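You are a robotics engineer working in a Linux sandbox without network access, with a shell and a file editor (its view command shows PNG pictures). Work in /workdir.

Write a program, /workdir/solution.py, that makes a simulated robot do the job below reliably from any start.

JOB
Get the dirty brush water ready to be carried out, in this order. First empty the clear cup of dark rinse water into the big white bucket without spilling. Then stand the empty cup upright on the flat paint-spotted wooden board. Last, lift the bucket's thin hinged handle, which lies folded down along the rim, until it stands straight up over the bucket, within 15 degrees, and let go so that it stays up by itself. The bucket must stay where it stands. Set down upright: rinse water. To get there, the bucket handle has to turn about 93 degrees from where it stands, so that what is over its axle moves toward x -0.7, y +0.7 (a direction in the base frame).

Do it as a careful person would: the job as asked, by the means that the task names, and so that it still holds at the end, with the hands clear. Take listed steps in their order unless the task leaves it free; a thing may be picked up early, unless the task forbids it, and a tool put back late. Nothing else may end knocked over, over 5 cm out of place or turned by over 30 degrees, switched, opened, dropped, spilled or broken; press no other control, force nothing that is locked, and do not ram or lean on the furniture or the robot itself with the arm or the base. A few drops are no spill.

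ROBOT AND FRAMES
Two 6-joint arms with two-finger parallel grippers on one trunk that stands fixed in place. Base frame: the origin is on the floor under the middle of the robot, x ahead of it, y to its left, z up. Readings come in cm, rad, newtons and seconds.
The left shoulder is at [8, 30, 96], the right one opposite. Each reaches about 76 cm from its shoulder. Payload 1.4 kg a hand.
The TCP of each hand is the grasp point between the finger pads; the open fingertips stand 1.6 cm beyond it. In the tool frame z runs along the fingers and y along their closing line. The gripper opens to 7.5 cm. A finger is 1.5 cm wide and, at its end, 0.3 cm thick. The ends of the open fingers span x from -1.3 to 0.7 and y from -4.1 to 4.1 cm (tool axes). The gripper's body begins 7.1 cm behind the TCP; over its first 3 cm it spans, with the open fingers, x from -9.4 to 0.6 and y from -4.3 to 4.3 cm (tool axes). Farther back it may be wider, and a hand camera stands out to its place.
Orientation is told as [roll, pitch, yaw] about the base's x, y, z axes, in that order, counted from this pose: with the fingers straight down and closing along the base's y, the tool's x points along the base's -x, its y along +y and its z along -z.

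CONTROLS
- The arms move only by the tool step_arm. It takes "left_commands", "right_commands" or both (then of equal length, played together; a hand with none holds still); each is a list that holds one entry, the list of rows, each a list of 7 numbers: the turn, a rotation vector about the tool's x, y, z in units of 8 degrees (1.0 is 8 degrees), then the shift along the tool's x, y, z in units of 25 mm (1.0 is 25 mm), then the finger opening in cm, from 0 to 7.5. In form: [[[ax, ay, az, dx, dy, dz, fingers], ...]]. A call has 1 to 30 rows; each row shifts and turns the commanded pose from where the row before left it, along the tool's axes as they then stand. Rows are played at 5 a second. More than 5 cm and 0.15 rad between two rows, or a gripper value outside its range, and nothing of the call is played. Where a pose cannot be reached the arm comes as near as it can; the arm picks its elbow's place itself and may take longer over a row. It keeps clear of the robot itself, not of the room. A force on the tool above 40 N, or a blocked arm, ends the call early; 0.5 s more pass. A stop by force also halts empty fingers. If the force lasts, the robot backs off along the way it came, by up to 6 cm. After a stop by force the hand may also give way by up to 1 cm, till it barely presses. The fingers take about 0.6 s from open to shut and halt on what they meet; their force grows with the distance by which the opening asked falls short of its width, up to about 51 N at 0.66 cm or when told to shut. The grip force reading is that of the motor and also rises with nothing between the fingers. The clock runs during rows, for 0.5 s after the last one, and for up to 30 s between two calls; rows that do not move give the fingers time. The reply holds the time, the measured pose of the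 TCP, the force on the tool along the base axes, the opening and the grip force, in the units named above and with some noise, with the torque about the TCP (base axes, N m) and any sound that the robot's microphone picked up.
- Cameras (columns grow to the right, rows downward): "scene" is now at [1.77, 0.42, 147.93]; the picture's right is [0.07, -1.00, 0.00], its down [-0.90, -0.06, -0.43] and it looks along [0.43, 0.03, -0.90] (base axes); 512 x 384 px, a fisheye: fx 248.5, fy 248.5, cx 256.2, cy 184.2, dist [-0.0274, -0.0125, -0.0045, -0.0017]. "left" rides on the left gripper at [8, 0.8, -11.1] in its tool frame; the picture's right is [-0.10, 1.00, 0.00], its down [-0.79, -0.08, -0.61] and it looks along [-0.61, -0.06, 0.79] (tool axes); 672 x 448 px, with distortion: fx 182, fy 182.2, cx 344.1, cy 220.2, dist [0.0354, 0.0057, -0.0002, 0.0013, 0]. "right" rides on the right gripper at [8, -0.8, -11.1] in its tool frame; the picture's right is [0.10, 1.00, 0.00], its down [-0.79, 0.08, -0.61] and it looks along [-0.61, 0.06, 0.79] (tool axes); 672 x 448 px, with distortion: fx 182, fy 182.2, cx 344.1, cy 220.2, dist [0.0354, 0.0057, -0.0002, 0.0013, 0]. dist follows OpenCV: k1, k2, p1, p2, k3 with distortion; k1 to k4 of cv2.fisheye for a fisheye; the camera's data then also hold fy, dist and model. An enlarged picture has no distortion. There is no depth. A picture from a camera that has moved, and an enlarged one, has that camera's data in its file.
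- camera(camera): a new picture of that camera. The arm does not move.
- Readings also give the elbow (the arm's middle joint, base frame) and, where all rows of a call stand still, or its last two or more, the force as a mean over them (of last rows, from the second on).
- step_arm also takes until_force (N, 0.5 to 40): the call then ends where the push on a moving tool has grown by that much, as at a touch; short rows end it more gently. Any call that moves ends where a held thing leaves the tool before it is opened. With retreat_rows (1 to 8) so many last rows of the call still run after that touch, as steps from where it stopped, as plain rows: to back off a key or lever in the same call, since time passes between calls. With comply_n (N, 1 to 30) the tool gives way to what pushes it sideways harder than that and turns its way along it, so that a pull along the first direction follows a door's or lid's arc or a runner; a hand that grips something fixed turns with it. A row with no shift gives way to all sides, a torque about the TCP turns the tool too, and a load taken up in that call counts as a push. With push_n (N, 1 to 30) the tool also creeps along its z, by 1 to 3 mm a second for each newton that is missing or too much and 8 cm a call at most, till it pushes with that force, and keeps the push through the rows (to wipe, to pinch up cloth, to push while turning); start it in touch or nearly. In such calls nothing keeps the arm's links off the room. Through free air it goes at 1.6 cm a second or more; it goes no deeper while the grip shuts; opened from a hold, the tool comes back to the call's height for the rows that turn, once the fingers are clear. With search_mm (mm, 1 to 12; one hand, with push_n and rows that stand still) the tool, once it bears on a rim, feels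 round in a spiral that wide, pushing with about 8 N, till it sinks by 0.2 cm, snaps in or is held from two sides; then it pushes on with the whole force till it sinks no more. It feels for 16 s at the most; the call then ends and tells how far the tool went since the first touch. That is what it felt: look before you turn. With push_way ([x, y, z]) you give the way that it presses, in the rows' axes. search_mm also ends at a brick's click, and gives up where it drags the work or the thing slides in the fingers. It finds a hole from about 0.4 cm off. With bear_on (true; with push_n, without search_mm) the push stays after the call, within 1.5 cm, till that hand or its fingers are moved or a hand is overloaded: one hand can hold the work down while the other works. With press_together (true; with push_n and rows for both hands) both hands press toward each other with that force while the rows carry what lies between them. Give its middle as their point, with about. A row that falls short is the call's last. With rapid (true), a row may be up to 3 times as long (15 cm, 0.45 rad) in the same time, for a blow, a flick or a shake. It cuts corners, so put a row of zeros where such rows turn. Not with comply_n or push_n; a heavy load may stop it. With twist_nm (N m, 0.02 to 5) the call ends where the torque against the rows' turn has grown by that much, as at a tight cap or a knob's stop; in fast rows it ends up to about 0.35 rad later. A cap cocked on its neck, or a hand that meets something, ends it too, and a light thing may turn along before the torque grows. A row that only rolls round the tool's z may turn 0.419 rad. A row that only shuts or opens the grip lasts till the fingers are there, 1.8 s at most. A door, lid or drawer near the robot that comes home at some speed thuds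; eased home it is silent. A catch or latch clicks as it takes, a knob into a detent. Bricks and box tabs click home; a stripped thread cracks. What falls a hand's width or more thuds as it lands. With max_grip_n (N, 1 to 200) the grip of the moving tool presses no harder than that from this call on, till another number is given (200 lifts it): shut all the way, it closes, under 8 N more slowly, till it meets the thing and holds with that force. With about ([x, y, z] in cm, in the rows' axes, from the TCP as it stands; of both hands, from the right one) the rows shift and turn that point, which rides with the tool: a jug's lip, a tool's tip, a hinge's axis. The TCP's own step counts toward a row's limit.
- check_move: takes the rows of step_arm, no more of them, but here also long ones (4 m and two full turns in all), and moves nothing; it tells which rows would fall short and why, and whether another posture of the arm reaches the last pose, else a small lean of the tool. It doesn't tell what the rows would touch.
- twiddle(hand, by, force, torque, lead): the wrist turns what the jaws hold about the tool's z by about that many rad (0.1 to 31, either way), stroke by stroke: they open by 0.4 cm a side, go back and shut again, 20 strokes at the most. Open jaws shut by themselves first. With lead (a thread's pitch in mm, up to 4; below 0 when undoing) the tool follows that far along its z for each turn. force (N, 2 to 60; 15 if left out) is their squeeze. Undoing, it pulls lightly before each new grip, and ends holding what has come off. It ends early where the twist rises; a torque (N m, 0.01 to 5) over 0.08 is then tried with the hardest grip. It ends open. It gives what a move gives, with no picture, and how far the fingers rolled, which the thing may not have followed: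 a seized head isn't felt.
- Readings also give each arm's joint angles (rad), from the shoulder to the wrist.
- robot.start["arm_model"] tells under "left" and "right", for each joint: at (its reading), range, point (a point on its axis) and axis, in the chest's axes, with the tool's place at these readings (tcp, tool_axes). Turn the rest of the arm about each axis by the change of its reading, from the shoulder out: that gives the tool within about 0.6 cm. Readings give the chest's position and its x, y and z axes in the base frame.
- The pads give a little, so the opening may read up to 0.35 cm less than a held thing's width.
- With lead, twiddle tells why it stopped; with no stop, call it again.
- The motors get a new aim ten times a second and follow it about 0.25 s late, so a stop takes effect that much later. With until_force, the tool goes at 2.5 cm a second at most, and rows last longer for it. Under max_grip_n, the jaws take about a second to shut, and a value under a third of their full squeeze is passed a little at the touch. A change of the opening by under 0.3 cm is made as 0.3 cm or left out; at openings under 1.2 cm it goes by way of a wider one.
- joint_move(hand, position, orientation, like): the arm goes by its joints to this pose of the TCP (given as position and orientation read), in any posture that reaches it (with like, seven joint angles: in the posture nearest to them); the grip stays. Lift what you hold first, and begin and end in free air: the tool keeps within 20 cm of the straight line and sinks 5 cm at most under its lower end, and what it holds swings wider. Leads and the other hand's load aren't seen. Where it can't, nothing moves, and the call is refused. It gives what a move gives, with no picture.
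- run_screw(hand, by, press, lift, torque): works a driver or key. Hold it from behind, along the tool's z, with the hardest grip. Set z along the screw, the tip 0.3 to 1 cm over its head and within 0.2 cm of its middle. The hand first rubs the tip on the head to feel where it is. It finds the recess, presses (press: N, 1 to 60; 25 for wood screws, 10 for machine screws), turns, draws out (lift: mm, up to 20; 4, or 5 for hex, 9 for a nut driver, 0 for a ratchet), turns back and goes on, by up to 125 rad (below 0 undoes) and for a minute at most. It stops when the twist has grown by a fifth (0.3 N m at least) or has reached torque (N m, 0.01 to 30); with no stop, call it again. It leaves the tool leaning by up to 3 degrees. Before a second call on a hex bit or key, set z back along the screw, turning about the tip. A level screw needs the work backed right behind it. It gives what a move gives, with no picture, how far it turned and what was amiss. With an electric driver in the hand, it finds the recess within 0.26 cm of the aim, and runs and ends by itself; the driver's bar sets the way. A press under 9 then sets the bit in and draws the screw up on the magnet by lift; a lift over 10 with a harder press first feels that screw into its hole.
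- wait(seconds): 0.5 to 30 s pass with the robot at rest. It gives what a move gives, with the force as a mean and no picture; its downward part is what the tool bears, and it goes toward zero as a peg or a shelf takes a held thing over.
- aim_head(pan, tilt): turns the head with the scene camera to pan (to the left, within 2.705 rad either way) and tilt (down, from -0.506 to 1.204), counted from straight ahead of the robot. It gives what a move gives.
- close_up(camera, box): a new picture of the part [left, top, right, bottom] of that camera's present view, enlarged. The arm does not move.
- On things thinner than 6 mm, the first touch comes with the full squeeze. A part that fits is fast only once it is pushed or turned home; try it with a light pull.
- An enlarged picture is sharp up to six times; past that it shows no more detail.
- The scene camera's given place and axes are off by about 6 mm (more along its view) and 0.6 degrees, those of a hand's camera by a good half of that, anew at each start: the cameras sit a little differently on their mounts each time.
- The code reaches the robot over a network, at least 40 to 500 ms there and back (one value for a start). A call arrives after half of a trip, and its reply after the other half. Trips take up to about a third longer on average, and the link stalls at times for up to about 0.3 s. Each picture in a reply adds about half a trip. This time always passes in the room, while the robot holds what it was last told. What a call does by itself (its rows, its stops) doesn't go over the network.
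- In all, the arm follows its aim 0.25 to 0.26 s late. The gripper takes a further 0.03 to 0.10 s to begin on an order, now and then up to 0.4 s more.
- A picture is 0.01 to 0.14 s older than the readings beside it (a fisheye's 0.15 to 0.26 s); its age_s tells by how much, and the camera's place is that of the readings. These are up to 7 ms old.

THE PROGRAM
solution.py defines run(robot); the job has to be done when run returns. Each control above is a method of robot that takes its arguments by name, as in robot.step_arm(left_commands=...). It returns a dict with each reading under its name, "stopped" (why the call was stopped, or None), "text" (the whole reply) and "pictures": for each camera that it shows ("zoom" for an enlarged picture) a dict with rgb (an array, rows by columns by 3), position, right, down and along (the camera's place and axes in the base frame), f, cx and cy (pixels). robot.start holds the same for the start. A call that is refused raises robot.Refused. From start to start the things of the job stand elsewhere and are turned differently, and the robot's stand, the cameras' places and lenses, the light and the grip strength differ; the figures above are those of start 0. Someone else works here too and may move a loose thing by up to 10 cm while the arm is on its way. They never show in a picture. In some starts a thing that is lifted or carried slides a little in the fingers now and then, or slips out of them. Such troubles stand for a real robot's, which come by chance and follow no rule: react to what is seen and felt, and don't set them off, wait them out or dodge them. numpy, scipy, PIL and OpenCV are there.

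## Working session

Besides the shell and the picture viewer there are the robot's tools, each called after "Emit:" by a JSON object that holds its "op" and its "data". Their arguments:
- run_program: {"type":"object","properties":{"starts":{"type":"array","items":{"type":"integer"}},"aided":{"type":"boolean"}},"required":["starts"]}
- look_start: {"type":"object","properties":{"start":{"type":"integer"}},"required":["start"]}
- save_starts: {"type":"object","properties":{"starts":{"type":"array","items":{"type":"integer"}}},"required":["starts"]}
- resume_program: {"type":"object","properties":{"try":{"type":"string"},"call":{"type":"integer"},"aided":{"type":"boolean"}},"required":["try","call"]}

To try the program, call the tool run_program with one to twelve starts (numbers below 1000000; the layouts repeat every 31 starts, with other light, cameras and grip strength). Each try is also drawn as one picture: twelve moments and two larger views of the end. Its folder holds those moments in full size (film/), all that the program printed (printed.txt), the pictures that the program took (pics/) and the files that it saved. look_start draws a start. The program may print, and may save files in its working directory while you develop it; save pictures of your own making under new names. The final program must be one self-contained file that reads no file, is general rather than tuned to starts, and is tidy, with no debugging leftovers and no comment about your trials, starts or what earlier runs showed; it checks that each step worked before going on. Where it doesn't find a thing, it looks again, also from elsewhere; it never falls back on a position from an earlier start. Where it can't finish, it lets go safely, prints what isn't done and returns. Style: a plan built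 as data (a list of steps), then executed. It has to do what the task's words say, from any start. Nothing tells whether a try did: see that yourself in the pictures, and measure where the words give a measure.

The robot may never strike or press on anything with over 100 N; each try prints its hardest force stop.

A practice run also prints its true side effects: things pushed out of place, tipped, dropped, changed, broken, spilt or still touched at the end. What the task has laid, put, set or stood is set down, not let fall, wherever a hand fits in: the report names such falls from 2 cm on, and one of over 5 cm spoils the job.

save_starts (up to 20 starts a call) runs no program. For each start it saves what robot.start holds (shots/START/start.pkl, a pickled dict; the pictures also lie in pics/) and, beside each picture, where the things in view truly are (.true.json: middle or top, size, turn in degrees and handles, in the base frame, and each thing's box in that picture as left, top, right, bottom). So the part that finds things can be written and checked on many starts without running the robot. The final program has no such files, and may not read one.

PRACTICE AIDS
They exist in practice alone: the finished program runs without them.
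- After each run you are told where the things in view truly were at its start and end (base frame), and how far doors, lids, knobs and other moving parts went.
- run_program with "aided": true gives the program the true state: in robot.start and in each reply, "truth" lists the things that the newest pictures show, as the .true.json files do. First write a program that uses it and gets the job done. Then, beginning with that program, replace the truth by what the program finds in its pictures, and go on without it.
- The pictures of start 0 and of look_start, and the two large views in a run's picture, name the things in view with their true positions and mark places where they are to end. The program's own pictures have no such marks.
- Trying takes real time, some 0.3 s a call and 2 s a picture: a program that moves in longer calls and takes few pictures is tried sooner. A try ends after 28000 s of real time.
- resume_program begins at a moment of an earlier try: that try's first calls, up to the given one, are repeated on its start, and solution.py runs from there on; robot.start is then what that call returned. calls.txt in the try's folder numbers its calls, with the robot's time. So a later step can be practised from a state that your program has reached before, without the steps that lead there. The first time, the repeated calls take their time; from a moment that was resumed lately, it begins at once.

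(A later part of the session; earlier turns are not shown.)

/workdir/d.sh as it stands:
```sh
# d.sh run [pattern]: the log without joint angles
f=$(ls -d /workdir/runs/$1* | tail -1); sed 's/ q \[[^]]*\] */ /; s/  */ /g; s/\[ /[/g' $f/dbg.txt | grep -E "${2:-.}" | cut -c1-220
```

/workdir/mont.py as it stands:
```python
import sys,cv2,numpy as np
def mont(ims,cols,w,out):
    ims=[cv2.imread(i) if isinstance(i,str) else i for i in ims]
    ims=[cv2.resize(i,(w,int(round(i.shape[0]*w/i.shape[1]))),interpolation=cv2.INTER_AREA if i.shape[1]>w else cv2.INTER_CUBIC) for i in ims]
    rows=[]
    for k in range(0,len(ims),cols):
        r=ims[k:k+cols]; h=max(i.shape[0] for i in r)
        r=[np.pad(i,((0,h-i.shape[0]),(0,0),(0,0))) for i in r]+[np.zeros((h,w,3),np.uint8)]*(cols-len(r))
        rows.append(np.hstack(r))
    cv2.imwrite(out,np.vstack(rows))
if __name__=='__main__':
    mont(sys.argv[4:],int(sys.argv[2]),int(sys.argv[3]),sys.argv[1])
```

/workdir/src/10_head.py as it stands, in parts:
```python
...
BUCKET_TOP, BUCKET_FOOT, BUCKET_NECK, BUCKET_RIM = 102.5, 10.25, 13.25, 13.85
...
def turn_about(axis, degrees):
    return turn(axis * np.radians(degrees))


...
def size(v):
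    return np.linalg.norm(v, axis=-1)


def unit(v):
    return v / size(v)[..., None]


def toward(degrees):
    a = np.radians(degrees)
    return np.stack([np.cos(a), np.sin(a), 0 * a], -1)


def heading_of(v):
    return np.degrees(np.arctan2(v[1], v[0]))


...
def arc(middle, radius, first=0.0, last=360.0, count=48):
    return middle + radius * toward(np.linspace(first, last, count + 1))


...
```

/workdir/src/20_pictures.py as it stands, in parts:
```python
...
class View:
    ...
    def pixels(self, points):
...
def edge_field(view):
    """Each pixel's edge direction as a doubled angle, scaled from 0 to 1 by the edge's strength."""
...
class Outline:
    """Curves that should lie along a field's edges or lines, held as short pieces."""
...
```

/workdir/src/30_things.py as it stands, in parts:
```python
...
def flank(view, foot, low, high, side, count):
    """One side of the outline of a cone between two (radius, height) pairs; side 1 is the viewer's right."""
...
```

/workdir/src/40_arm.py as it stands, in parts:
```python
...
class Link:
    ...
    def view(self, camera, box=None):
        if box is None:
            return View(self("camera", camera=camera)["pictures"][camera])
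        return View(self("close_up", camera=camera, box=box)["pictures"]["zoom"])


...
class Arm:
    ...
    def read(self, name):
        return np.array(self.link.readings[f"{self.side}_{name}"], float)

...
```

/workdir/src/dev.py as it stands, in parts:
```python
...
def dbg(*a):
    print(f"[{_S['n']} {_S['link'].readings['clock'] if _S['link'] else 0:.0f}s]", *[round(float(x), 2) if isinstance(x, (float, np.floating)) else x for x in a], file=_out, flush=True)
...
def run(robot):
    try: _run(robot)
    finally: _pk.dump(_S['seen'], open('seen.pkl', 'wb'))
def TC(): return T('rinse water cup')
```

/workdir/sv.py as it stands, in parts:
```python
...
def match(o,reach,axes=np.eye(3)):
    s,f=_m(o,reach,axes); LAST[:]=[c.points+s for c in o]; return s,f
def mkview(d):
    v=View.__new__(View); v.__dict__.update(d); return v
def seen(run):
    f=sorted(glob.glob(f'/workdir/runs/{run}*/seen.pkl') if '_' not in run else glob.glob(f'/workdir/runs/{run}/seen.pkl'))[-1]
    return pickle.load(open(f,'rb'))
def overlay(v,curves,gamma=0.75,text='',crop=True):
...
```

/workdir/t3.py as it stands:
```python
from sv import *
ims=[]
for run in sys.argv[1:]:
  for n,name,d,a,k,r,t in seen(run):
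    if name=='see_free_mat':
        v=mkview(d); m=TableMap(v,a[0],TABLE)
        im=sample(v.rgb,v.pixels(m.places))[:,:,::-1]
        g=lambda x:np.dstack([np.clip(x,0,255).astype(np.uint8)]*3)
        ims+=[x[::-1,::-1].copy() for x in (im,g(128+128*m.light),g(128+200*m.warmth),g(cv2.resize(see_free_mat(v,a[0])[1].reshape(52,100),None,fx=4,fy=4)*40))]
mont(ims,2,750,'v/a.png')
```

Emit:
{"op": "run_program", "data": {"starts": [0,8,13,17], "aided": true}}

```text
start 0: the program crashed; ended at 119 s after 106 calls; force stops 0; side effects: bucket is still touched; bucket/bail is still touched; picture: runs/013_start0/film.png
truly, at the start (base frame, cm): rinse water cup middle [54.4, -31.5, 81.0], turned -99.0 degrees; bucket middle [60.0, 2.0, 89.2], turned 45.0 degrees; drying board middle [56.0, 28.0, 76.3], turned 0.0 degrees; bucket handle middle [69.4, -7.4, 99.8], turned to 93.0 degrees (shut 93.0, open -93.0); used paper towel middle [52.5, -51.0, 76.4], its own corners [[61.8, -47.1, 76.9], [45.2, -44.5, 76.0], [43.3, -55.1, 76.4], [59.8, -57.6, 76.3]], 100% lying open; grey floor tile middle [73.0, 29.0, 76.4], turned -85.0 degrees; single doorway tile middle [73.0, 37.5, 78.9], turned -90.0 degrees; coiled steel cable middle [50.3, -82.0, 105.7]; palette lid middle [62.9, -35.3, 76.9], turned -90.0 degrees; fine paint brush middle [68.8, -51.0, 76.3], turned 86.0 degrees; overhead camera middle [64.6, -34.0, 102.7], turned to -35.0 degrees (shut -35.0, open 35.0); castle grey paint bottle cap middle [74.5, -59.5, 87.5], turned -150.0 degrees; bare floor tile middle [81.5, 29.0, 76.3], turned -93.0 degrees; castle grey paint bottle middle [74.5, -59.5, 81.2], turned -150.0 degrees; corner doorway tile middle [71.5, -39.2, 78.9], turned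 160.0 degrees; primed floor tile middle [81.5, 37.0, 76.4], turned -89.0 degrees
truly, at the end (base frame, cm): rinse water cup middle [56.4, 27.6, 81.0], turned -68.0 degrees; bucket middle [60.0, 1.9, 89.2], turned 45.0 degrees; drying board middle [55.6, 37.9, 76.3], turned 0.0 degrees; bucket handle middle [69.4, -7.5, 99.8], turned to 93.0 degrees (shut 93.0, open -93.0); overhead camera middle [64.6, -34.0, 102.7], turned to -35.0 degrees (shut -35.0, open 35.0); palette lid middle [62.9, -35.3, 76.9], turned -90.0 degrees; corner doorway tile middle [71.5, -39.2, 78.9], turned 160.0 degrees; earth stone paint bottle cap middle [87.8, 16.4, 87.0], turned -98.0 degrees
truly, parts that move: bucket handle turns from 93 (shut) to -93 (open) degrees: 93 at the start, 93 to 93 on the way, 93 at the end; overhead camera turns from -35 (shut) to 35 (open) degrees: -35 at the start, -35 to -35 on the way, -35 at the end; overhead camera record key slides from 0 (shut) to 2 (open) mm: -0 at the start, -0 to -0 on the way, -0 at the end
Traceback (most recent call last):
  File "solution.py", line 760, in run
    try: _run(robot)
         ~~~~^^^^^^^
  File "solution.py", line 708, in run
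    job.raise_handle(job.right, 0, 50)
    ~~~~~~~~~~~~~~~~^^^^^^^^^^^^^^^^^^
  File "solution.py", line 674, in raise_handle
    arm.move([pose(14.05, 10, up), pose(13.6, 18, 1.4), pose(12.4, 35)], 3, 15)
    ~~~~~~~~^^^^^^^^^^^^^^^^^^^^^^^^^^^^^^^^^^^^^^^^^^^^^^^^^^^^^^^^^^^^^^^^^^^
  File "solution.py", line 448, in move
    self.play(rows)
    ~~~~~~~~~^^^^^^
  File "solution.py", line 432, in play
    raise Failed(f"the {self.side} arm stopped: {reply['stopped'] or 'out of reach'}")
<run_path>.Failed: the right arm stopped: stopped in row 5 (right hand): the held thing left the tool; the commanded pose is now the measured one

start 8: the program crashed; ended at 59 s after 44 calls; force stops 0; side effects: rinse cup broken; rinse cup is still touched; picture: runs/013_start8/film.png
truly, at the start (base frame, cm): rinse water cup middle [55.0, -24.7, 81.0], turned -93.0 degrees; bucket middle [50.0, 2.0, 89.2], turned 45.0 degrees; drying board middle [46.0, 28.0, 76.3], turned 0.0 degrees; bucket handle middle [59.4, -7.4, 99.8], turned to 93.0 degrees (shut 93.0, open -93.0); palette lid middle [52.9, -35.3, 76.9], turned -90.0 degrees; grey floor tile middle [63.0, 29.0, 76.4], turned -85.0 degrees; used paper towel middle [42.5, -51.0, 76.4], its own corners [[51.8, -47.1, 76.9], [35.2, -44.5, 76.0], [33.3, -55.1, 76.4], [49.8, -57.6, 76.3]], 100% lying open; single doorway tile middle [63.0, 37.5, 78.9], turned -90.0 degrees; overhead camera middle [54.6, -34.0, 102.7], turned to -35.0 degrees (shut -35.0, open 35.0); bare floor tile middle [71.5, 29.0, 76.3], turned -93.0 degrees; corner doorway tile middle [61.5, -39.2, 78.9], turned 160.0 degrees; primed floor tile middle [71.5, 37.0, 76.4], turned -89.0 degrees; fine paint brush middle [58.8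, -51.0, 76.3], turned 86.0 degrees; yellow stippling brush middle [70.2, 52.6, 76.4], turned -6.0 degrees; black ink pot lid middle [81.5, 30.0, 79.9], turned -90.0 degrees; black ink pot middle [81.5, 30.0, 78.0], turned -90.0 degrees
truly, at the end (base frame, cm): rinse water cup middle [31.0, 15.9, 89.1], turned -82.0 degrees; bucket middle [50.0, 2.0, 89.2], turned 45.0 degrees; drying board middle [46.0, 28.0, 76.3], turned 0.0 degrees; bucket handle middle [59.4, -7.4, 99.8], turned to 93.0 degrees (shut 93.0, open -93.0); grey floor tile middle [63.0, 29.0, 76.4], turned -85.0 degrees; single doorway tile middle [63.0, 37.5, 78.9], turned -90.0 degrees; bare floor tile middle [71.5, 29.0, 76.3], turned -93.0 degrees
truly, parts that move: bucket handle turns from 93 (shut) to -93 (open) degrees: 93 at the start, 93 to 93 on the way, 93 at the end; overhead camera turns from -35 (shut) to 35 (open) degrees: -35 at the start, -35 to -35 on the way, -35 at the end; overhead camera record key slides from 0 (shut) to 2 (open) mm: -0 at the start, -0 to -0 on the way, -0 at the end
Traceback (most recent call last):
  File "solution.py", line 760, in run
    try: _run(robot)
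         ~~~~^^^^^^^
  File "solution.py", line 700, in run
    job.set_down(job.right, relay)
    ~~~~~~~~~~~~^^^^^^^^^^^^^^^^^^
  File "solution.py", line 637, in set_down
    arm.move([beside_cup(foot, heading, 9, CARRY_HEIGHT - TABLE), beside_cup(foot, heading, 8, 11)])
    ~~~~~~~~^^^^^^^^^^^^^^^^^^^^^^^^^^^^^^^^^^^^^^^^^^^^^^^^^^^^^^^^^^^^^^^^^^^^^^^^^^^^^^^^^^^^^^^^
  File "solution.py", line 448, in move
    self.play(rows)
    ~~~~~~~~~^^^^^^
  File "solution.py", line 432, in play
    raise Failed(f"the {self.side} arm stopped: {reply['stopped'] or 'out of reach'}")
<run_path>.Failed: the right arm stopped: out of reach

start 13: the program crashed; ended at 95 s after 68 calls; force stops 0; side effects: none; picture: runs/013_start13/film.png
truly, at the start (base frame, cm): rinse water cup middle [64.7, -34.3, 81.0], turned 91.0 degrees; bucket middle [60.0, -8.0, 89.2], turned 45.0 degrees; drying board middle [56.0, 18.0, 76.3], turned 0.0 degrees; palette lid middle [62.9, -45.3, 76.9], turned -90.0 degrees; overhead camera middle [64.6, -44.0, 102.7], turned to -35.0 degrees (shut -35.0, open 35.0); used paper towel middle [52.5, -61.0, 76.4], its own corners [[61.8, -57.1, 76.9], [45.2, -54.5, 76.0], [43.3, -65.1, 76.4], [59.8, -67.6, 76.3]], 100% lying open; single doorway tile middle [73.0, 27.5, 78.9], turned -90.0 degrees; grey floor tile middle [73.0, 19.0, 76.4], turned -85.0 degrees; primed floor tile middle [81.5, 27.0, 76.4], turned -89.0 degrees; fine paint brush middle [68.8, -61.0, 76.3], turned 86.0 degrees; bare floor tile middle [81.5, 19.0, 76.3], turned -93.0 degrees
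truly, at the end (base frame, cm): rinse water cup middle [47.4, 6.2, 81.0], turned 104.0 degrees; bucket middle [60.0, -8.0, 89.2], turned 45.0 degrees; drying board middle [56.0, 18.0, 76.3], turned 0.0 degrees; bucket handle middle [69.4, -17.4, 99.8], turned to 93.0 degrees (shut 93.0, open -93.0); grey floor tile middle [73.0, 19.0, 76.4], turned -85.0 degrees; single doorway tile middle [73.0, 27.5, 78.9], turned -90.0 degrees; overhead camera middle [64.6, -44.0, 102.7], turned to -35.0 degrees (shut -35.0, open 35.0); used paper towel middle [52.5, -61.0, 76.4], its own corners [[61.8, -57.1, 76.9], [45.2, -54.5, 76.0], [43.3, -65.1, 76.4], [59.8, -67.6, 76.3]], 100% lying open; bare floor tile middle [81.5, 19.0, 76.3], turned -93.0 degrees; primed floor tile middle [81.5, 27.0, 76.4], turned -89.0 degrees; palette lid middle [62.9, -45.3, 76.9], turned -90.0 degrees
truly, parts that move: overhead camera turns from -35 (shut) to 35 (open) degrees: -35 at the start, -35 to -35 on the way, -35 at the end; bucket handle turns from 93 (shut) to -93 (open) degrees: 93 at the start, 93 to 93 on the way, 93 at the end; overhead camera record key slides from 0 (shut) to 2 (open) mm: -0 at the start, -0 to -0 on the way, -0 at the end
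Traceback (most recent call last):
  File "solution.py", line 760, in run
    try: _run(robot)
         ~~~~^^^^^^^
  File "solution.py", line 703, in run
    job.pick(job.left)
    ~~~~~~~~^^^^^^^^^^
  File "solution.py", line 589, in pick
    if fit < 0.15: raise Failed('moved')
                   ^^^^^^^^^^^^^^^^^^^^^
<run_path>.Failed: moved

start 17: the program crashed; ended at 10 s after 8 calls; force stops 0; side effects: none; picture: runs/013_start17/film.png
truly, at the start (base frame, cm): rinse water cup middle [42.4, -40.2, 81.0], turned -140.0 degrees; bucket middle [50.0, -3.0, 89.2], turned 45.0 degrees; drying board middle [46.7, 23.6, 76.3], turned -179.0 degrees; bucket handle middle [59.4, -12.4, 99.8], turned to 93.0 degrees (shut 93.0, open -93.0); used paper towel middle [42.5, -56.0, 76.4], its own corners [[51.8, -52.1, 76.9], [35.2, -49.5, 76.0], [33.3, -60.1, 76.4], [49.8, -62.6, 76.3]], 100% lying open; single doorway tile middle [63.0, 32.5, 78.9], turned -90.0 degrees; grey floor tile middle [63.0, 24.0, 76.4], turned -85.0 degrees; palette lid middle [52.9, -40.3, 76.9], turned -90.0 degrees; fine paint brush middle [58.8, -56.0, 76.3], turned 86.0 degrees; primed floor tile middle [71.5, 32.0, 76.4], turned -89.0 degrees; overhead camera middle [54.6, -39.0, 102.7], turned to -35.0 degrees (shut -35.0, open 35.0); bare floor tile middle [71.5, 24.0, 76.3], turned -93.0 degrees; castle grey paint bottle cap middle [64.5, -64.5, 87.5], turned -150.0 degrees; corner doorway tile middle [61.5, -44.2, 78.9], turned 160.0 degrees; coiled steel cable middle [40.3, -87.0, 105.7]; castle grey paint bottle middle [64.5, -64.5, 81.2], turned -150.0 degrees
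truly, at the end (base frame, cm): rinse water cup middle [42.4, -40.2, 81.0], turned -140.0 degrees; bucket middle [50.0, -3.0, 89.2], turned 45.0 degrees; drying board middle [46.7, 23.6, 76.3], turned -179.0 degrees; bucket handle middle [59.4, -12.4, 99.8], turned to 93.0 degrees (shut 93.0, open -93.0); overhead camera middle [54.6, -39.0, 102.7], turned to -35.0 degrees (shut -35.0, open 35.0); used paper towel middle [42.5, -56.0, 76.4], its own corners [[51.8, -52.1, 76.9], [35.2, -49.5, 76.0], [33.3, -60.1, 76.4], [49.8, -62.6, 76.3]], 100% lying open; palette lid middle [52.9, -40.3, 76.9], turned -90.0 degrees; corner doorway tile middle [61.5, -44.2, 78.9], turned 160.0 degrees; fine paint brush middle [58.8, -56.0, 76.3], turned 86.0 degrees; coiled steel cable middle [40.3, -87.0, 105.7]; single doorway tile middle [63.0, 32.5, 78.9], turned -90.0 degrees
truly, parts that move: bucket handle turns from 93 (shut) to -93 (open) degrees: 93 at the start, 93 to 93 on the way, 93 at the end; overhead camera turns from -35 (shut) to 35 (open) degrees: -35 at the start, -35 to -35 on the way, -35 at the end; overhead camera record key slides from 0 (shut) to 2 (open) mm: -0 at the start, -0 to -0 on the way, -0 at the end
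Traceback (most recent call last):
  File "solution.py", line 760, in run
    try: _run(robot)
         ~~~~^^^^^^^
  File "solution.py", line 696, in run
    relay = job.find_relay()
  File "solution.py", line 628, in find_relay
    for place in places[np.argsort(size(places - self.board))]:
                                        ~~~~~~~^~~~~~~~~~~~
TypeError: unsupported operand type(s) for -: 'float' and 'NoneType'
```

```bash
cd /workdir; python3 - <<'E'
p='/workdir/src/dev.py'; s=open(p).read()
s=s.replace("    finally: _pk","    except Exception as e:\n        import traceback; dbg('CRASH', traceback.format_exc()); print('CRASH', repr(e)[:150])\n    finally: _pk")
open(p,'w').write(s)
E
sh d.sh 013_start0 | grep -v mount | sed -n '/^\[6[0-9] /,$p' | cut -c1-150; echo; sh d.sh 013_start8 | grep -v mount | sed -n '/^\[1[5-9] /,$p' | cut -c1-170; python3 t3.py 013_start17; cp v/a.png v/b.png; python3 mont.py v/a.png 4 375 runs/013_start0/film/*.png
```

```text
[60 72s] see_cup [48.13 18.41 76. ] 0.43
[60 72s] T:cup c=[47.9, 18.1, 81.0] t=0 y=-79.0
[60 72s] heading -15.4
[61 76s] l 10 p [35.5, 22.14, 94.96] F [-1.2, 1.4, 1.3] g 7.49 0.1 
[62 76s] offsets left [-0.04 0.11 0.11 2.27 0.49 0.65]
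[65 76s] see_cup [47.26 17.82 76.55] 0.36
[65 76s] T:cup c=[47.9, 18.1, 81.0] t=0 y=-79.0
[65 76s] agree [0.87 0.59 -0.55] [-0.73 1.13 0.34 1.06 0.28 0.27]
[66 76s] see_cup [47.54 18.21 76.27] 0.37
[67 79s] l 5 p [39.68, 19.78, 90.02] F [0.6, 0.2, 3.2] g 7.49 0.1 
[68 80s] l 1 p [39.37, 19.86, 89.56] F [-0.3, 0.7, 2.5] g 7.49 0.0 
[69 80s] see_cup [47.33 18.35 76.24] 0.28
[69 80s] shift [-0.24 0.08 -0.03] T:cup c=[47.9, 18.1, 81.0] t=0 y=-79.0
[70 82s] l 6 p [42.31, 19.09, 83.0] F [-2.7, 1.8, 3.0] g 7.49 0.1 
[71 83s] l 1 p [42.98, 19.01, 83.48] F [-1.3, -0.6, -0.2] g 7.49 0.1 
[72 83s] see_cup [47.6 18.5 75.91] 0.28
[72 83s] shift [-0.02 0.22 -0.36] T:cup c=[47.9, 18.1, 81.0] t=0 y=-79.0
[73 84s] l 4 p [48.02, 17.65, 82.85] F [-3.1, 0.0, 2.7] g 7.49 0.0 
[74 84s] see_cup [47.73 18.42 75.67] 0.29
[74 84s] shift [0.13 -0.04 -0.6 ] T:cup c=[48.0, 18.0, 81.0] t=0 y=-82.0
[75 86s] l 2 p [47.99, 17.58, 82.82] F [-3.4, 0.5, 2.4] g 6.59 17.2 
[76 88s] l 5 p [47.18, 17.85, 85.63] F [5.2, -1.7, -4.7] g 6.59 16.6 
[77 88s] see_cup [47.86 18.18 78.18] 0.27
[77 88s] held [46.65 18.63 84.28] T:cup c=[47.1, 18.2, 83.7] t=1 y=-82.0
[77 88s] heading -2.01
[78 90s] l 9 p [55.96, 27.63, 86.52] F [-8.0, -0.9, 1.7] g 6.59 16.7 
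[79 90s] see_cup [56.44 28.04 80.11] 0.24
[79 90s] held [55.3 28.35 85.01] T:cup c=[55.9, 27.4, 84.7] t=0 y=-69.0
[80 92s] l 3 p [56.02, 27.72, 84.13] F [-5.9, 0.0, 2.2] g 6.59 16.4 
[81 93s] l 1 p [56.05, 27.64, 83.56] F [-3.0, 0.6, 2.1] g 6.59 16.4 
[82 94s] l 1 p [56.18, 27.59, 83.36] F [-1.2, 0.0, 2.2] g 6.59 16.9 
[83 94s] l 1 p [56.23, 27.62, 82.85] F [-4.1, 0.5, 3.5] g 6.59 16.3 
[84 95s] l 1 p [56.48, 27.6, 82.8] F [-3.5, 0.3, 2.9] g 6.59 16.3 
[85 95s] see_cup [56.71 28.14 75.28] 0.26
[85 95s] held [55.74 28.33 81.3 ] T:cup c=[56.4, 27.6, 81.0] t=0 y=-68.0
[86 97s] l 2 p [56.5, 27.65, 82.85] F [-0.6, -0.2, 0.4] g 7.49 0.0 
[87 99s] l 6 p [50.35, 27.89, 83.85] F [2.6, 0.0, -2.2] g 7.49 0.0 
[88 101s] l 6 p [43.54, 28.2, 96.94] F [3.4, -0.3, -1.4] g 7.49 0.0 
[89 101s] see_cup [56.07 28.32 76.19] 0.38
[89 101s] T:cup c=[56.4, 27.6, 81.0] t=0 y=-68.0
[90 104s] l 8 p [27.07, 44.98, 102.7] F [2.6, -0.6, -2.0] g 7.49 0.1 
[91 104s] see_cup [56.2 27.73 76.6 ] 0.47
[92 104s] see_cup [56.17 27.7 76.6 ] 0.47
[92 104s] T:cup c=[56.4, 27.6, 81.0] t=0 y=-68.0
[93 104s] see_bucket [59.75 2.28 76. ] 0.65
[94 104s] see_bucket [60.02 2.27 76. ] 0.53
[94 104s] T:bucket c=[60.0, 2.0, 89.2] t=0 y=45.0
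[95 108s] r 15 p [59.15, -16.62, 101.19] F [-5.1, -0.9, 1.7] g 7.49 0.1 
[96 109s] r 1 p [59.33, -16.33, 101.06] F [-1.9, -0.8, 2.0] g 7.49 0.0 
[97 109s] see_bucket_side [60.06 2.08 73.57] 0.43
[97 109s] 17.5 lower corner [0.01 -17.3 25.23] 17.3 T:handle n=93.0 T:bucket c=[60.0, 2.0, 89.2] t=0 y=45.0
[98 111s] r 3 p [59.57, -14.48, 98.92] F [-1.3, -1.1, 3.1] g 7.49 0.1 
[99 112s] r 1 p [59.3, -14.52, 98.59] F [0.8, -0.7, 2.7] g 7.49 0.1 
[100 112s] see_bucket_side [60.06 2.13 74.06] 0.44
[100 112s] 15.5 lower corner [0.02 -15.56 22.3 ] 15.56 T:handle n=93.0 T:bucket c=[60.0, 2.0, 89.2] t=0 y=45.0
[101 113s] r 2 p [59.09, -12.97, 98.57] F [-3.6, -1.3, 0.2] g 7.49 0.1 
[102 114s] r 1 p [59.34, -12.95, 98.82] F [-4.0, -0.4, 0.7] g 7.49 0.1 
[103 114s] see_bucket_side [60.06 2.18 74.09] 0.45
[103 114s] 14.05 lower corner [0.06 -14.04 22.51] 14.04 T:handle n=93.0 T:bucket c=[60.0, 2.0, 89.2] t=0 y=45.0
[104 117s] r 2 p [59.43, -13.03, 98.35] F [-1.3, -0.4, 0.3] g 5.76 10.3 
[105 117s] shut lower corner [0.18 -14.12 22.88] 14.12 T:handle n=93.0 T:bucket c=[60.0, 1.9, 89.1] t=0 y=45.0
[106 119s] r 14 p [59.14, -12.55, 100.5] F [0.5, -0.2, -0.3] g 4.5 0.1 stopped in row 5 (right hand): the held thing left the tool; the commanded pose
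[106 119s] TEXT stopped in row 5 (right hand): the held thing left the tool; the commanded pose is now the measured one

[15 14s] see_cup [55.15 -24.81 76.15] 0.49
[15 14s] T:cup c=[55.0, -24.7, 81.0] t=0 y=-93.0
[15 14s] agree [-0.59 -0.25 -0.15] [-0.15 -0.49 0.49 0.48 -0.27 -2.95]
[16 14s] see_cup [54.93 -24.92 76.02] 0.49
[17 17s] r 6 p [46.44, -25.49, 88.33] F [-5.4, -0.7, 1.7] g 7.49 0.1 
[18 17s] see_cup [54.83 -24.79 76.11] 0.49
[18 17s] shift [-0.08 0.15 0.09] T:cup c=[55.0, -24.7, 81.0] t=0 y=-93.0
[19 20s] r 6 p [49.86, -24.98, 82.11] F [-3.9, -1.9, 3.5] g 7.49 0.0 
[20 20s] see_cup [54.6 -24.77 76.21] 0.33
[20 20s] shift [-0.32 0.04 0.19] T:cup c=[55.0, -24.7, 81.0] t=0 y=-93.0
[21 22s] r 4 p [55.11, -24.4, 81.55] F [-2.9, 0.9, 2.4] g 7.49 0.1 
[22 22s] r 1 p [55.03, -24.45, 81.12] F [-0.2, -0.3, 1.6] g 7.49 0.0 
[23 22s] see_cup [54.75 -24.8 76.22] 0.38
[23 22s] shift [-0.16 -0.04 0.19] T:cup c=[55.0, -24.7, 81.0] t=0 y=-93.0
[24 25s] r 2 p [55.07, -24.5, 81.14] F [-0.4, -0.5, 4.2] g 6.4 15.1 
[25 26s] r 5 p [53.23, -24.54, 82.88] F [2.6, -0.4, -6.1] g 6.14 16.7 
[26 26s] see_cup [52.69 -25.41 78.01] 0.23
[26 26s] held [52.92 -24.85 82.83] T:cup c=[53.2, -24.8, 82.6] t=2 y=-93.0
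[27 31s] r 19 p [36.53, -22.19, 111.28] F [-1.7, -0.5, -6.9] g 6.14 16.5 
[28 31s] see_cup [35.98 -23.16 106.1 ] 0.24
[28 31s] held [36.26 -22.51 111. ] T:cup c=[36.5, -22.1, 111.0] t=1 y=-87.0
[29 34s] r 9 p [43.02, -2.55, 112.16] F [-3.1, -5.8, -7.2] g 6.14 16.0 
[30 34s] see_cup [42.64 -3.52 107.17] 0.27
[30 34s] held [42.85 -3.05 112.03] T:cup c=[43.1, -2.7, 111.7] t=2 y=-86.0
[31 38s] r 13 p [44.18, 6.41, 111.62] F [-5.7, -5.0, -6.5] g 6.14 16.8 
[32 38s] T:cup c=[44.2, 6.4, 110.9] t=38 y=-94.0
[33 40s] r 7 p [44.98, 7.63, 111.11] F [4.7, 3.4, 1.6] g 6.14 16.5 
[34 40s] T:cup c=[44.9, 7.6, 110.3] t=59 y=-108.0
[35 42s] r 3 p [44.87, 7.34, 111.93] F [0.4, 1.2, -1.7] g 6.11 16.0 
[36 42s] T:cup c=[44.8, 7.4, 111.1] t=70 y=-116.0
[37 43s] r 3 p [45.09, 6.96, 112.15] F [5.2, 4.1, 2.1] g 6.03 16.3 
[37 43s] TEXT heard: crack
[38 43s] T:cup c=[45.0, 7.0, 111.3] t=79 y=-129.0
[39 46s] r 9 p [46.03, 4.81, 115.22] F [-0.3, 0.1, 0.0] g 6.03 16.3 
[40 46s] T:cup c=[46.0, 5.0, 114.5] t=109 y=-171.0
[42 54s] r 22 p [43.32, -2.44, 110.94] F [3.5, 3.8, 4.1] g 6.03 16.6 
[43 54s] see_cup [44.3 -3.08 105.72] 0.21
[43 54s] held [43.14 -2.95 110.81] T:cup c=[43.4, -2.5, 110.5] t=1 y=-88.0
[43 54s] heading 15.86
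[44 59s] r 17 p [30.62, 16.2, 89.88] F [-0.2, 0.2, 1.7] g 6.03 16.4 
[44 59s] TEXT right hand out of reach, approached as far as the arm can: row 17 (row 17: the arm would meet the robot's body; short by 2.1 cm and 0.0 rad)
```

View /workdir/v/a.png

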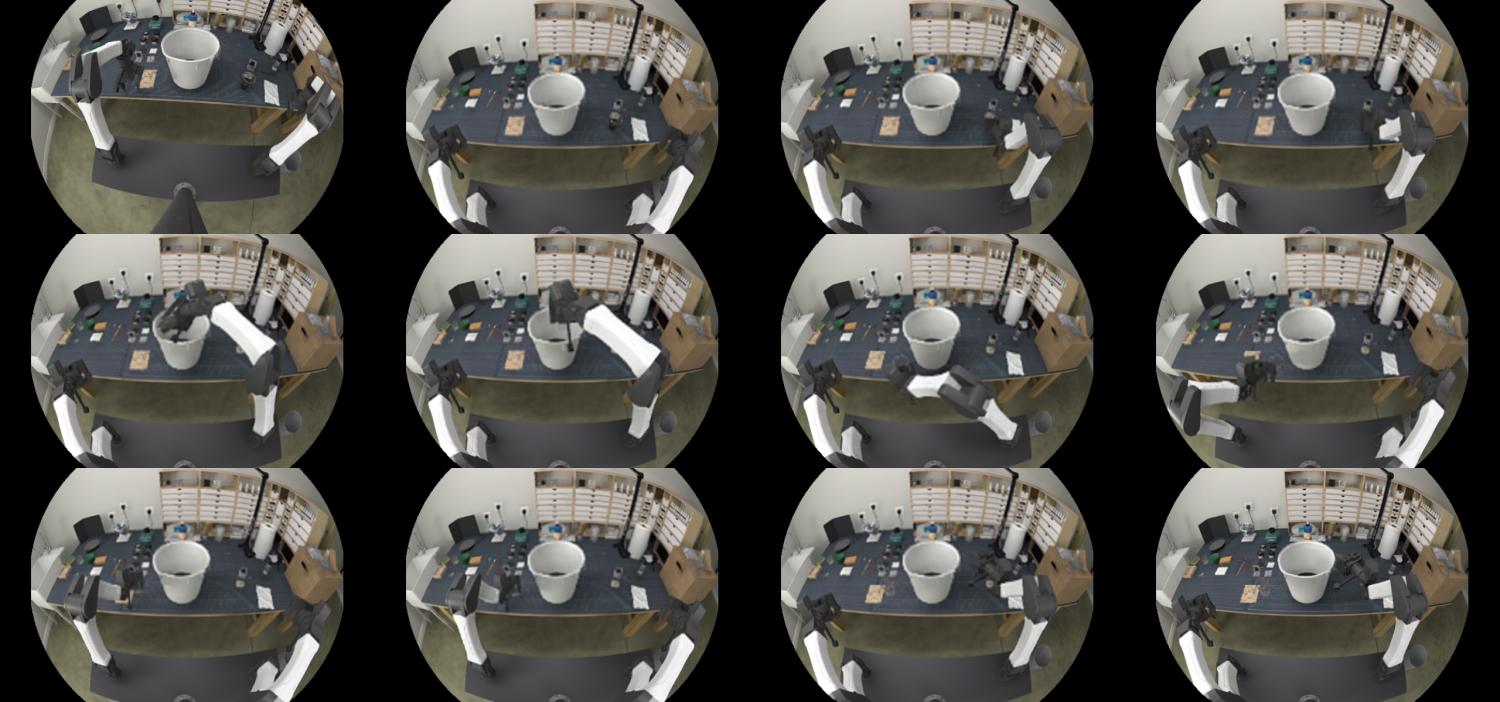

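```bash
cd /workdir; grep -E '^\[44 ' runs/013_start8/dbg.txt | head -1; sh d.sh 013_start13 'see_cup|heading|relay|agree|offsets|TEXT' | tail -9; python3 sv.py 3 013_start0:97,103 010:117 013_start13:63,64,68 013_start0:65,69,72 | cut -c1-120; python3 mont.py v/c.png 1 1000 v/b.png
```

```text
[44 59s]     r 17 p [30.62, 16.2, 89.88] F [-0.2, 0.2, 1.7] g 6.03 16.4 q [1.28 0.58 1.7  0.07 2.41 0.69] 
[57 81s] see_cup [49.68 8.79 76.34] 0.33
[59 86s] see_cup [50.09 8.81 76. ] 0.43
[60 86s] see_cup [50.13 8.82 76. ] 0.44
[60 86s] heading -25.65
[62 90s] offsets left [0.07 -0.09 -0.09 -1.73 0.38 -3.38]
[65 90s] see_cup [50.71 8.16 76.07] 0.3
[65 90s] agree [-0.58 0.66 -0.07] [-0.23 -0.85 0.35 -1.17 0.31 -3.55]
[66 90s] see_cup [50.42 8.56 75.97] 0.32
[68 95s] see_cup [50.26 10.4 76.38] 0.11
013_start0 97 see_bucket_side (array([60.06,  2.08, 73.57]), np.float64(0.4264147900881052)) (array([60.06,  2.08, 73.57
013_start0 103 see_bucket_side (array([60.06,  2.18, 74.09]), np.float64(0.4532453096617548)) (array([60.06,  2.18, 74.0
010 117 see_bucket_side (array([67.4 , 11.1 , 75.01]), np.float64(0.41410572550564984)) (array([67.4 , 11.1 , 75.01]), n
013_start13 68 see_cup (array([50.26, 10.4 , 76.38]), np.float64(0.10799416575384704)) (array([50.26, 10.4 , 76.38]), np
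013_start0 65 see_cup (array([47.26, 17.82, 76.55]), np.float64(0.3591549485346167)) (array([47.26, 17.82, 76.55]), np.f
013_start0 69 see_cup (array([47.33, 18.35, 76.24]), np.float64(0.28360515777950407)) (array([47.33, 18.35, 76.24]), np.
013_start0 72 see_cup (array([47.6 , 18.5 , 75.91]), np.float64(0.2796132154406141)) (array([47.6 , 18.5 , 75.91]), np.f
```

View /workdir/v/a.png

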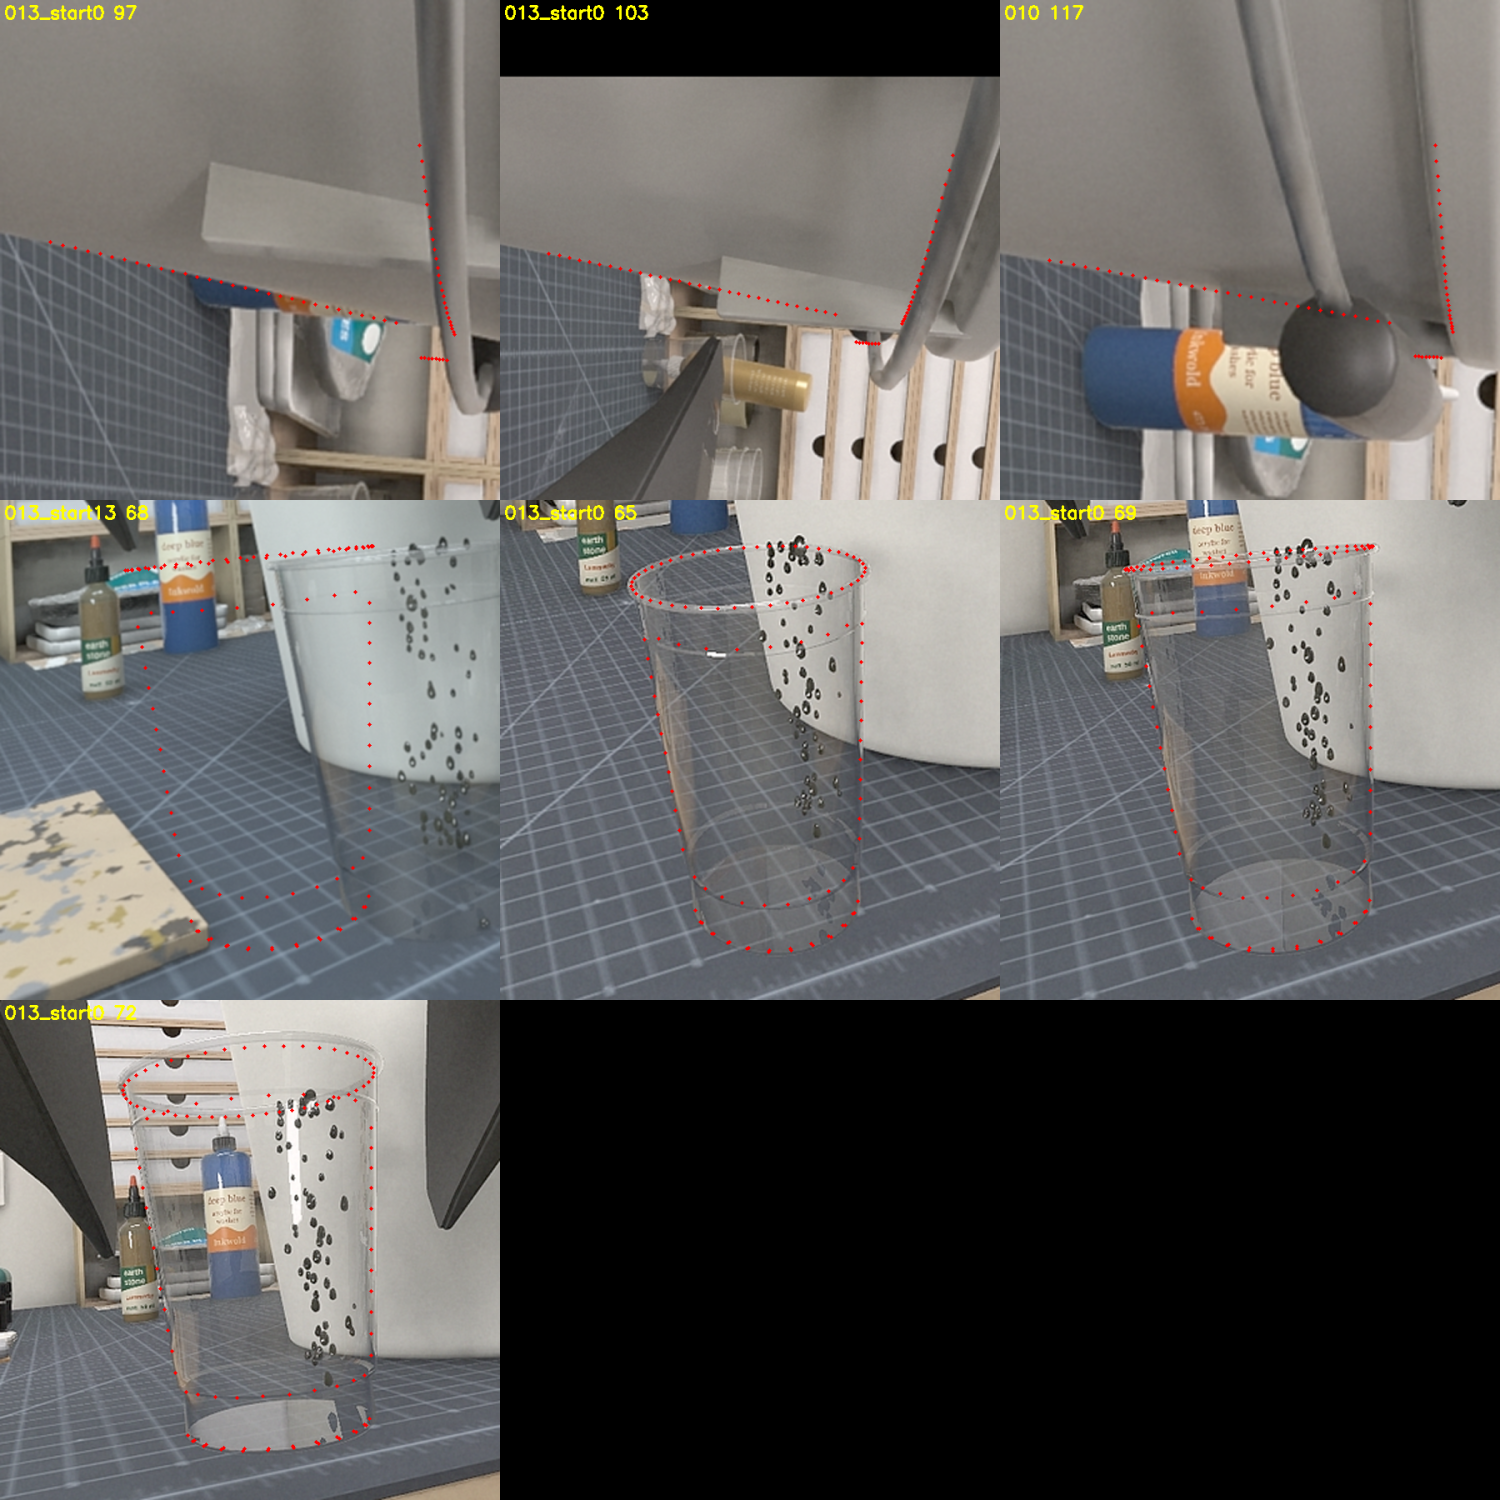

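View /workdir/v/c.png

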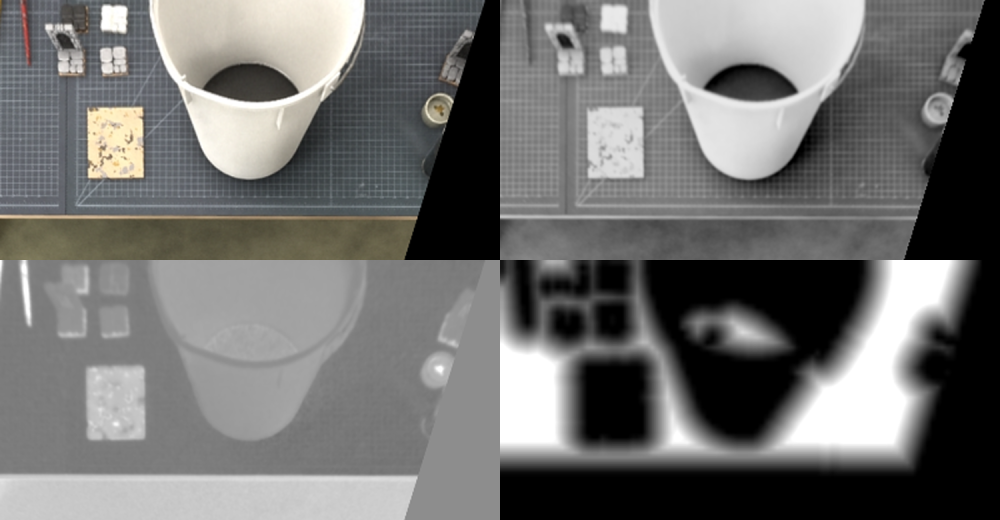

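```bash
cd /workdir; cat > t4.py <<'E'
from sv import *
def tube(view,curve,radius):
    across=unit(np.cross(np.gradient(curve,axis=0),curve-view.place))
    return [curve+radius*across,curve-radius*across]
ims=[]
for run,ns,f in (('013_start0',(97,100,103),[60.06,2.1,75.5]),('008',(14,15,16),None)):
  for n,name,d,a,k,r,t in seen(run):
    if name=='see_bucket_side' and len(ims)<4:
        v=mkview(d); foot=np.array(f) if f else r[0]; print(run,n,v.place-foot,v.focal,foot)
        eye=v.place-foot; edge=heading_of(eye)+np.degrees(np.arccos(BUCKET_RIM/size(eye[:2]))); print(edge)
        wire=(arc(0*Z,14.45,edge-35,edge+5,20))@turn_about(toward(45),3).T+foot+24.5*Z
        C=tube(v,wire,.225)+tube(v,arc(foot+25.9*Z,13.25,edge-32,edge+4,24),.6)+[flank(v,foot,(12.39,18.2),(13.25,25.2),1,10)]
        im=cv2.resize((255*(v.rgb[:,:,::-1]/255.)**.8).astype(np.uint8),None,fx=1.5,fy=1.5,interpolation=cv2.INTER_CUBIC)
        for c in C:
            for u in v.pixels(c): cv2.circle(im,tuple(int(x) for x in (u+.5)*1.5),1,(0,0,255),-1)
        ims.append(im[:520,130:880])
mont(ims,2,750,'v/a.png')
E
python3 t4.py
```

```text
013_start0 97 [-14.69 -17.16  26.11] [415. 415.] [60.06  2.1  75.5 ]
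-78.36927047378262
013_start0 100 [-14.69 -15.34  23.74] [445.6 445.6] [60.06  2.1  75.5 ]
-84.47557840270005
013_start0 103 [-14.64 -13.93  24.  ] [460.3 460.3] [60.06  2.1  75.5 ]
-89.68284578437589
008 13 [-14.8  -16.78  23.66] [602.3 602.3] [60.15  1.99 75.91]
-79.64422646097366
```

View /workdir/v/a.png

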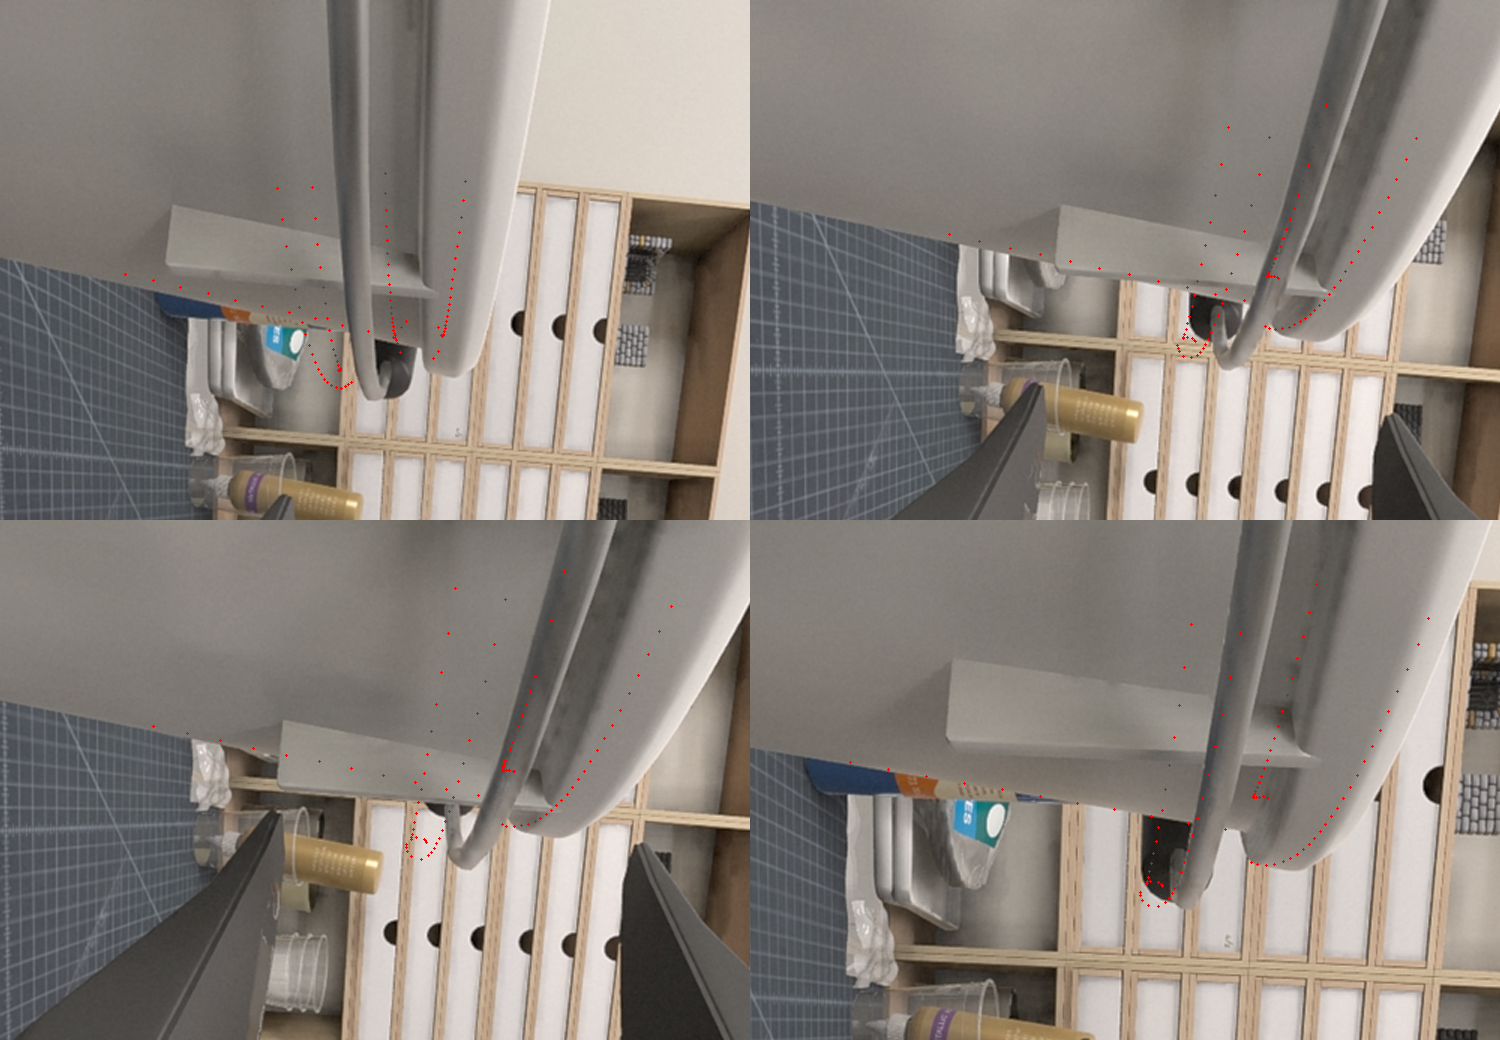

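```bash
cd /workdir; cat > t5.py <<'E'
from sv import *
from scipy.optimize import minimize
def tube(view,curve,radius):
    across=unit(np.cross(np.gradient(curve,axis=0),curve-view.place))
    return [curve+radius*across,curve-radius*across]
V=[]
for run in ('013_start0','008'):
  for n,name,d,a,k,r,t in seen(run):
    if name=='see_bucket_side' and len(V)<5: v=mkview(d); V.append((v,edge_field(v)))
def curves(v,foot,p):
    wr,wd,br,bz,bd=p
    eye=v.place-foot; edge=heading_of(eye)+np.degrees(np.arccos(BUCKET_RIM/size(eye[:2])))
    wire=(arc(0*Z,wr,edge-28,edge-2,16))@turn_about(toward(45),3).T+foot+24.5*Z
    bead=arc(foot+bz*Z,br-bd,edge-28,edge-6,12)
    cap=lambda m,r,n:m+r*toward(np.linspace(-50,50,n+1))@np.array([toward(edge),Z,Z])
    return tube(v,wire,wd)+tube(v,bead,bd)+[cap(foot+bz*Z+(br-bd)*toward(edge),bd,12),cap(wire[-1],wd,8),flank(v,foot,(12.02,15.2),(12.7,20.7),1,30)]
def fit(p,F,reach):
    o=[]
    for (v,e),f in zip(V,F):
        for r in reach:
            s,g=match([Outline(v,e,curves(v,f,p))],(0,r,r)); f=f+s
        o.append((f,g))
    return o
p=np.array([14.45,.2,13.85,25.9,.58]); o=fit(p,[np.array([60,2,76.])]*5,(2.5,.6,.2)); print(o)
for it in range(3):
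  for i,st in enumerate((.05,.02,.05,.05,.03)):
    c=[p+np.eye(5)[i]*st*k for k in (-2,-1,0,1,2)]; g=[sum(x[1] for x in fit(q,[x[0] for x in o],(.1,))) for q in c]; p=c[np.argmax(g)]
  o=fit(p,[x[0] for x in o],(.1,)); print(p,o)
ims=[overlay(v,curves(v,f,p)) for (v,e),(f,g) in zip(V,o)]; mont(ims[:3],3,500,'v/a.png')
for dz in (-2,2):
  for dy in (-1.5,1.5): print([ (a[0]-b[0]) for a,b in zip(fit(p,[x[0]+[0,dy,dz] for x in o],(2.5,.6,.2)),o)])
E
python3 t5.py
```

```text
[(array([60.  ,  1.78, 76.39]), np.float64(0.41989006522994554)), (array([60.  ,  1.85, 76.36]), np.float64(0.32128324845705974)), (array([60.  ,  1.94, 76.32]), np.float64(0.36002402066783395)), (array([60.  ,  2.01, 75.04]), np.float64(0.33365989373264815)), (array([60.  ,  2.04, 76.21]), np.float64(0.30588662191506955))]
[14.35  0.2  13.75 25.9   0.52] [(array([60.  ,  1.71, 76.39]), np.float64(0.48492567191558605)), (array([60.  ,  1.81, 76.31]), np.float64(0.3947632891675942)), (array([60.  ,  1.88, 76.33]), np.float64(0.44223372035174824)), (array([60.  ,  2.02, 75.01]), np.float64(0.2966027933998783)), (array([60.  ,  2.01, 76.28]), np.float64(0.34169015968375827))]
[14.35  0.2  13.8  25.9   0.52] [(array([60.  ,  1.74, 76.38]), np.float64(0.47558037024319094)), (array([60.  ,  1.83, 76.29]), np.float64(0.4096925364332015)), (array([60.  ,  1.89, 76.33]), np.float64(0.43943829556529096)), (array([60.  ,  2.02, 75.  ]), np.float64(0.2927432821900874)), (array([60.  ,  2.02, 76.25]), np.float64(0.3442174909887981))]
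[14.35  0.2  13.75 25.9   0.52] [(array([60.  ,  1.71, 76.39]), np.float64(0.4821244293494416)), (array([60.  ,  1.81, 76.31]), np.float64(0.3953120295293925)), (array([60.  ,  1.88, 76.33]), np.float64(0.44441430049842495)), (array([60.  ,  2.02, 75.01]), np.float64(0.29628740016049054)), (array([60.  ,  2.01, 76.28]), np.float64(0.338837620746834))]
[array([0., 0., 0.]), array([ 0.  ,  0.01, -0.  ]), array([ 0., -0., -0.]), array([ 0., -0., -0.]), array([0., 0., 0.])]
[array([0.  , 0.01, 0.  ]), array([ 0.,  0., -0.]), array([ 0.,  0., -0.]), array([ 0., -0., -0.]), array([0., 0., 0.])]
[array([0., 0., 0.]), array([ 0., -0., -0.]), array([ 0., -0., -0.]), array([ 0.  , -0.16,  1.29]), array([ 0., -0.,  0.])]
[array([0.  , 0.01, 0.  ]), array([ 0.  ,  0.01, -0.  ]), array([ 0., -0., -0.]), array([ 0.  , -0.16,  1.29]), array([0., 0., 0.])]
```

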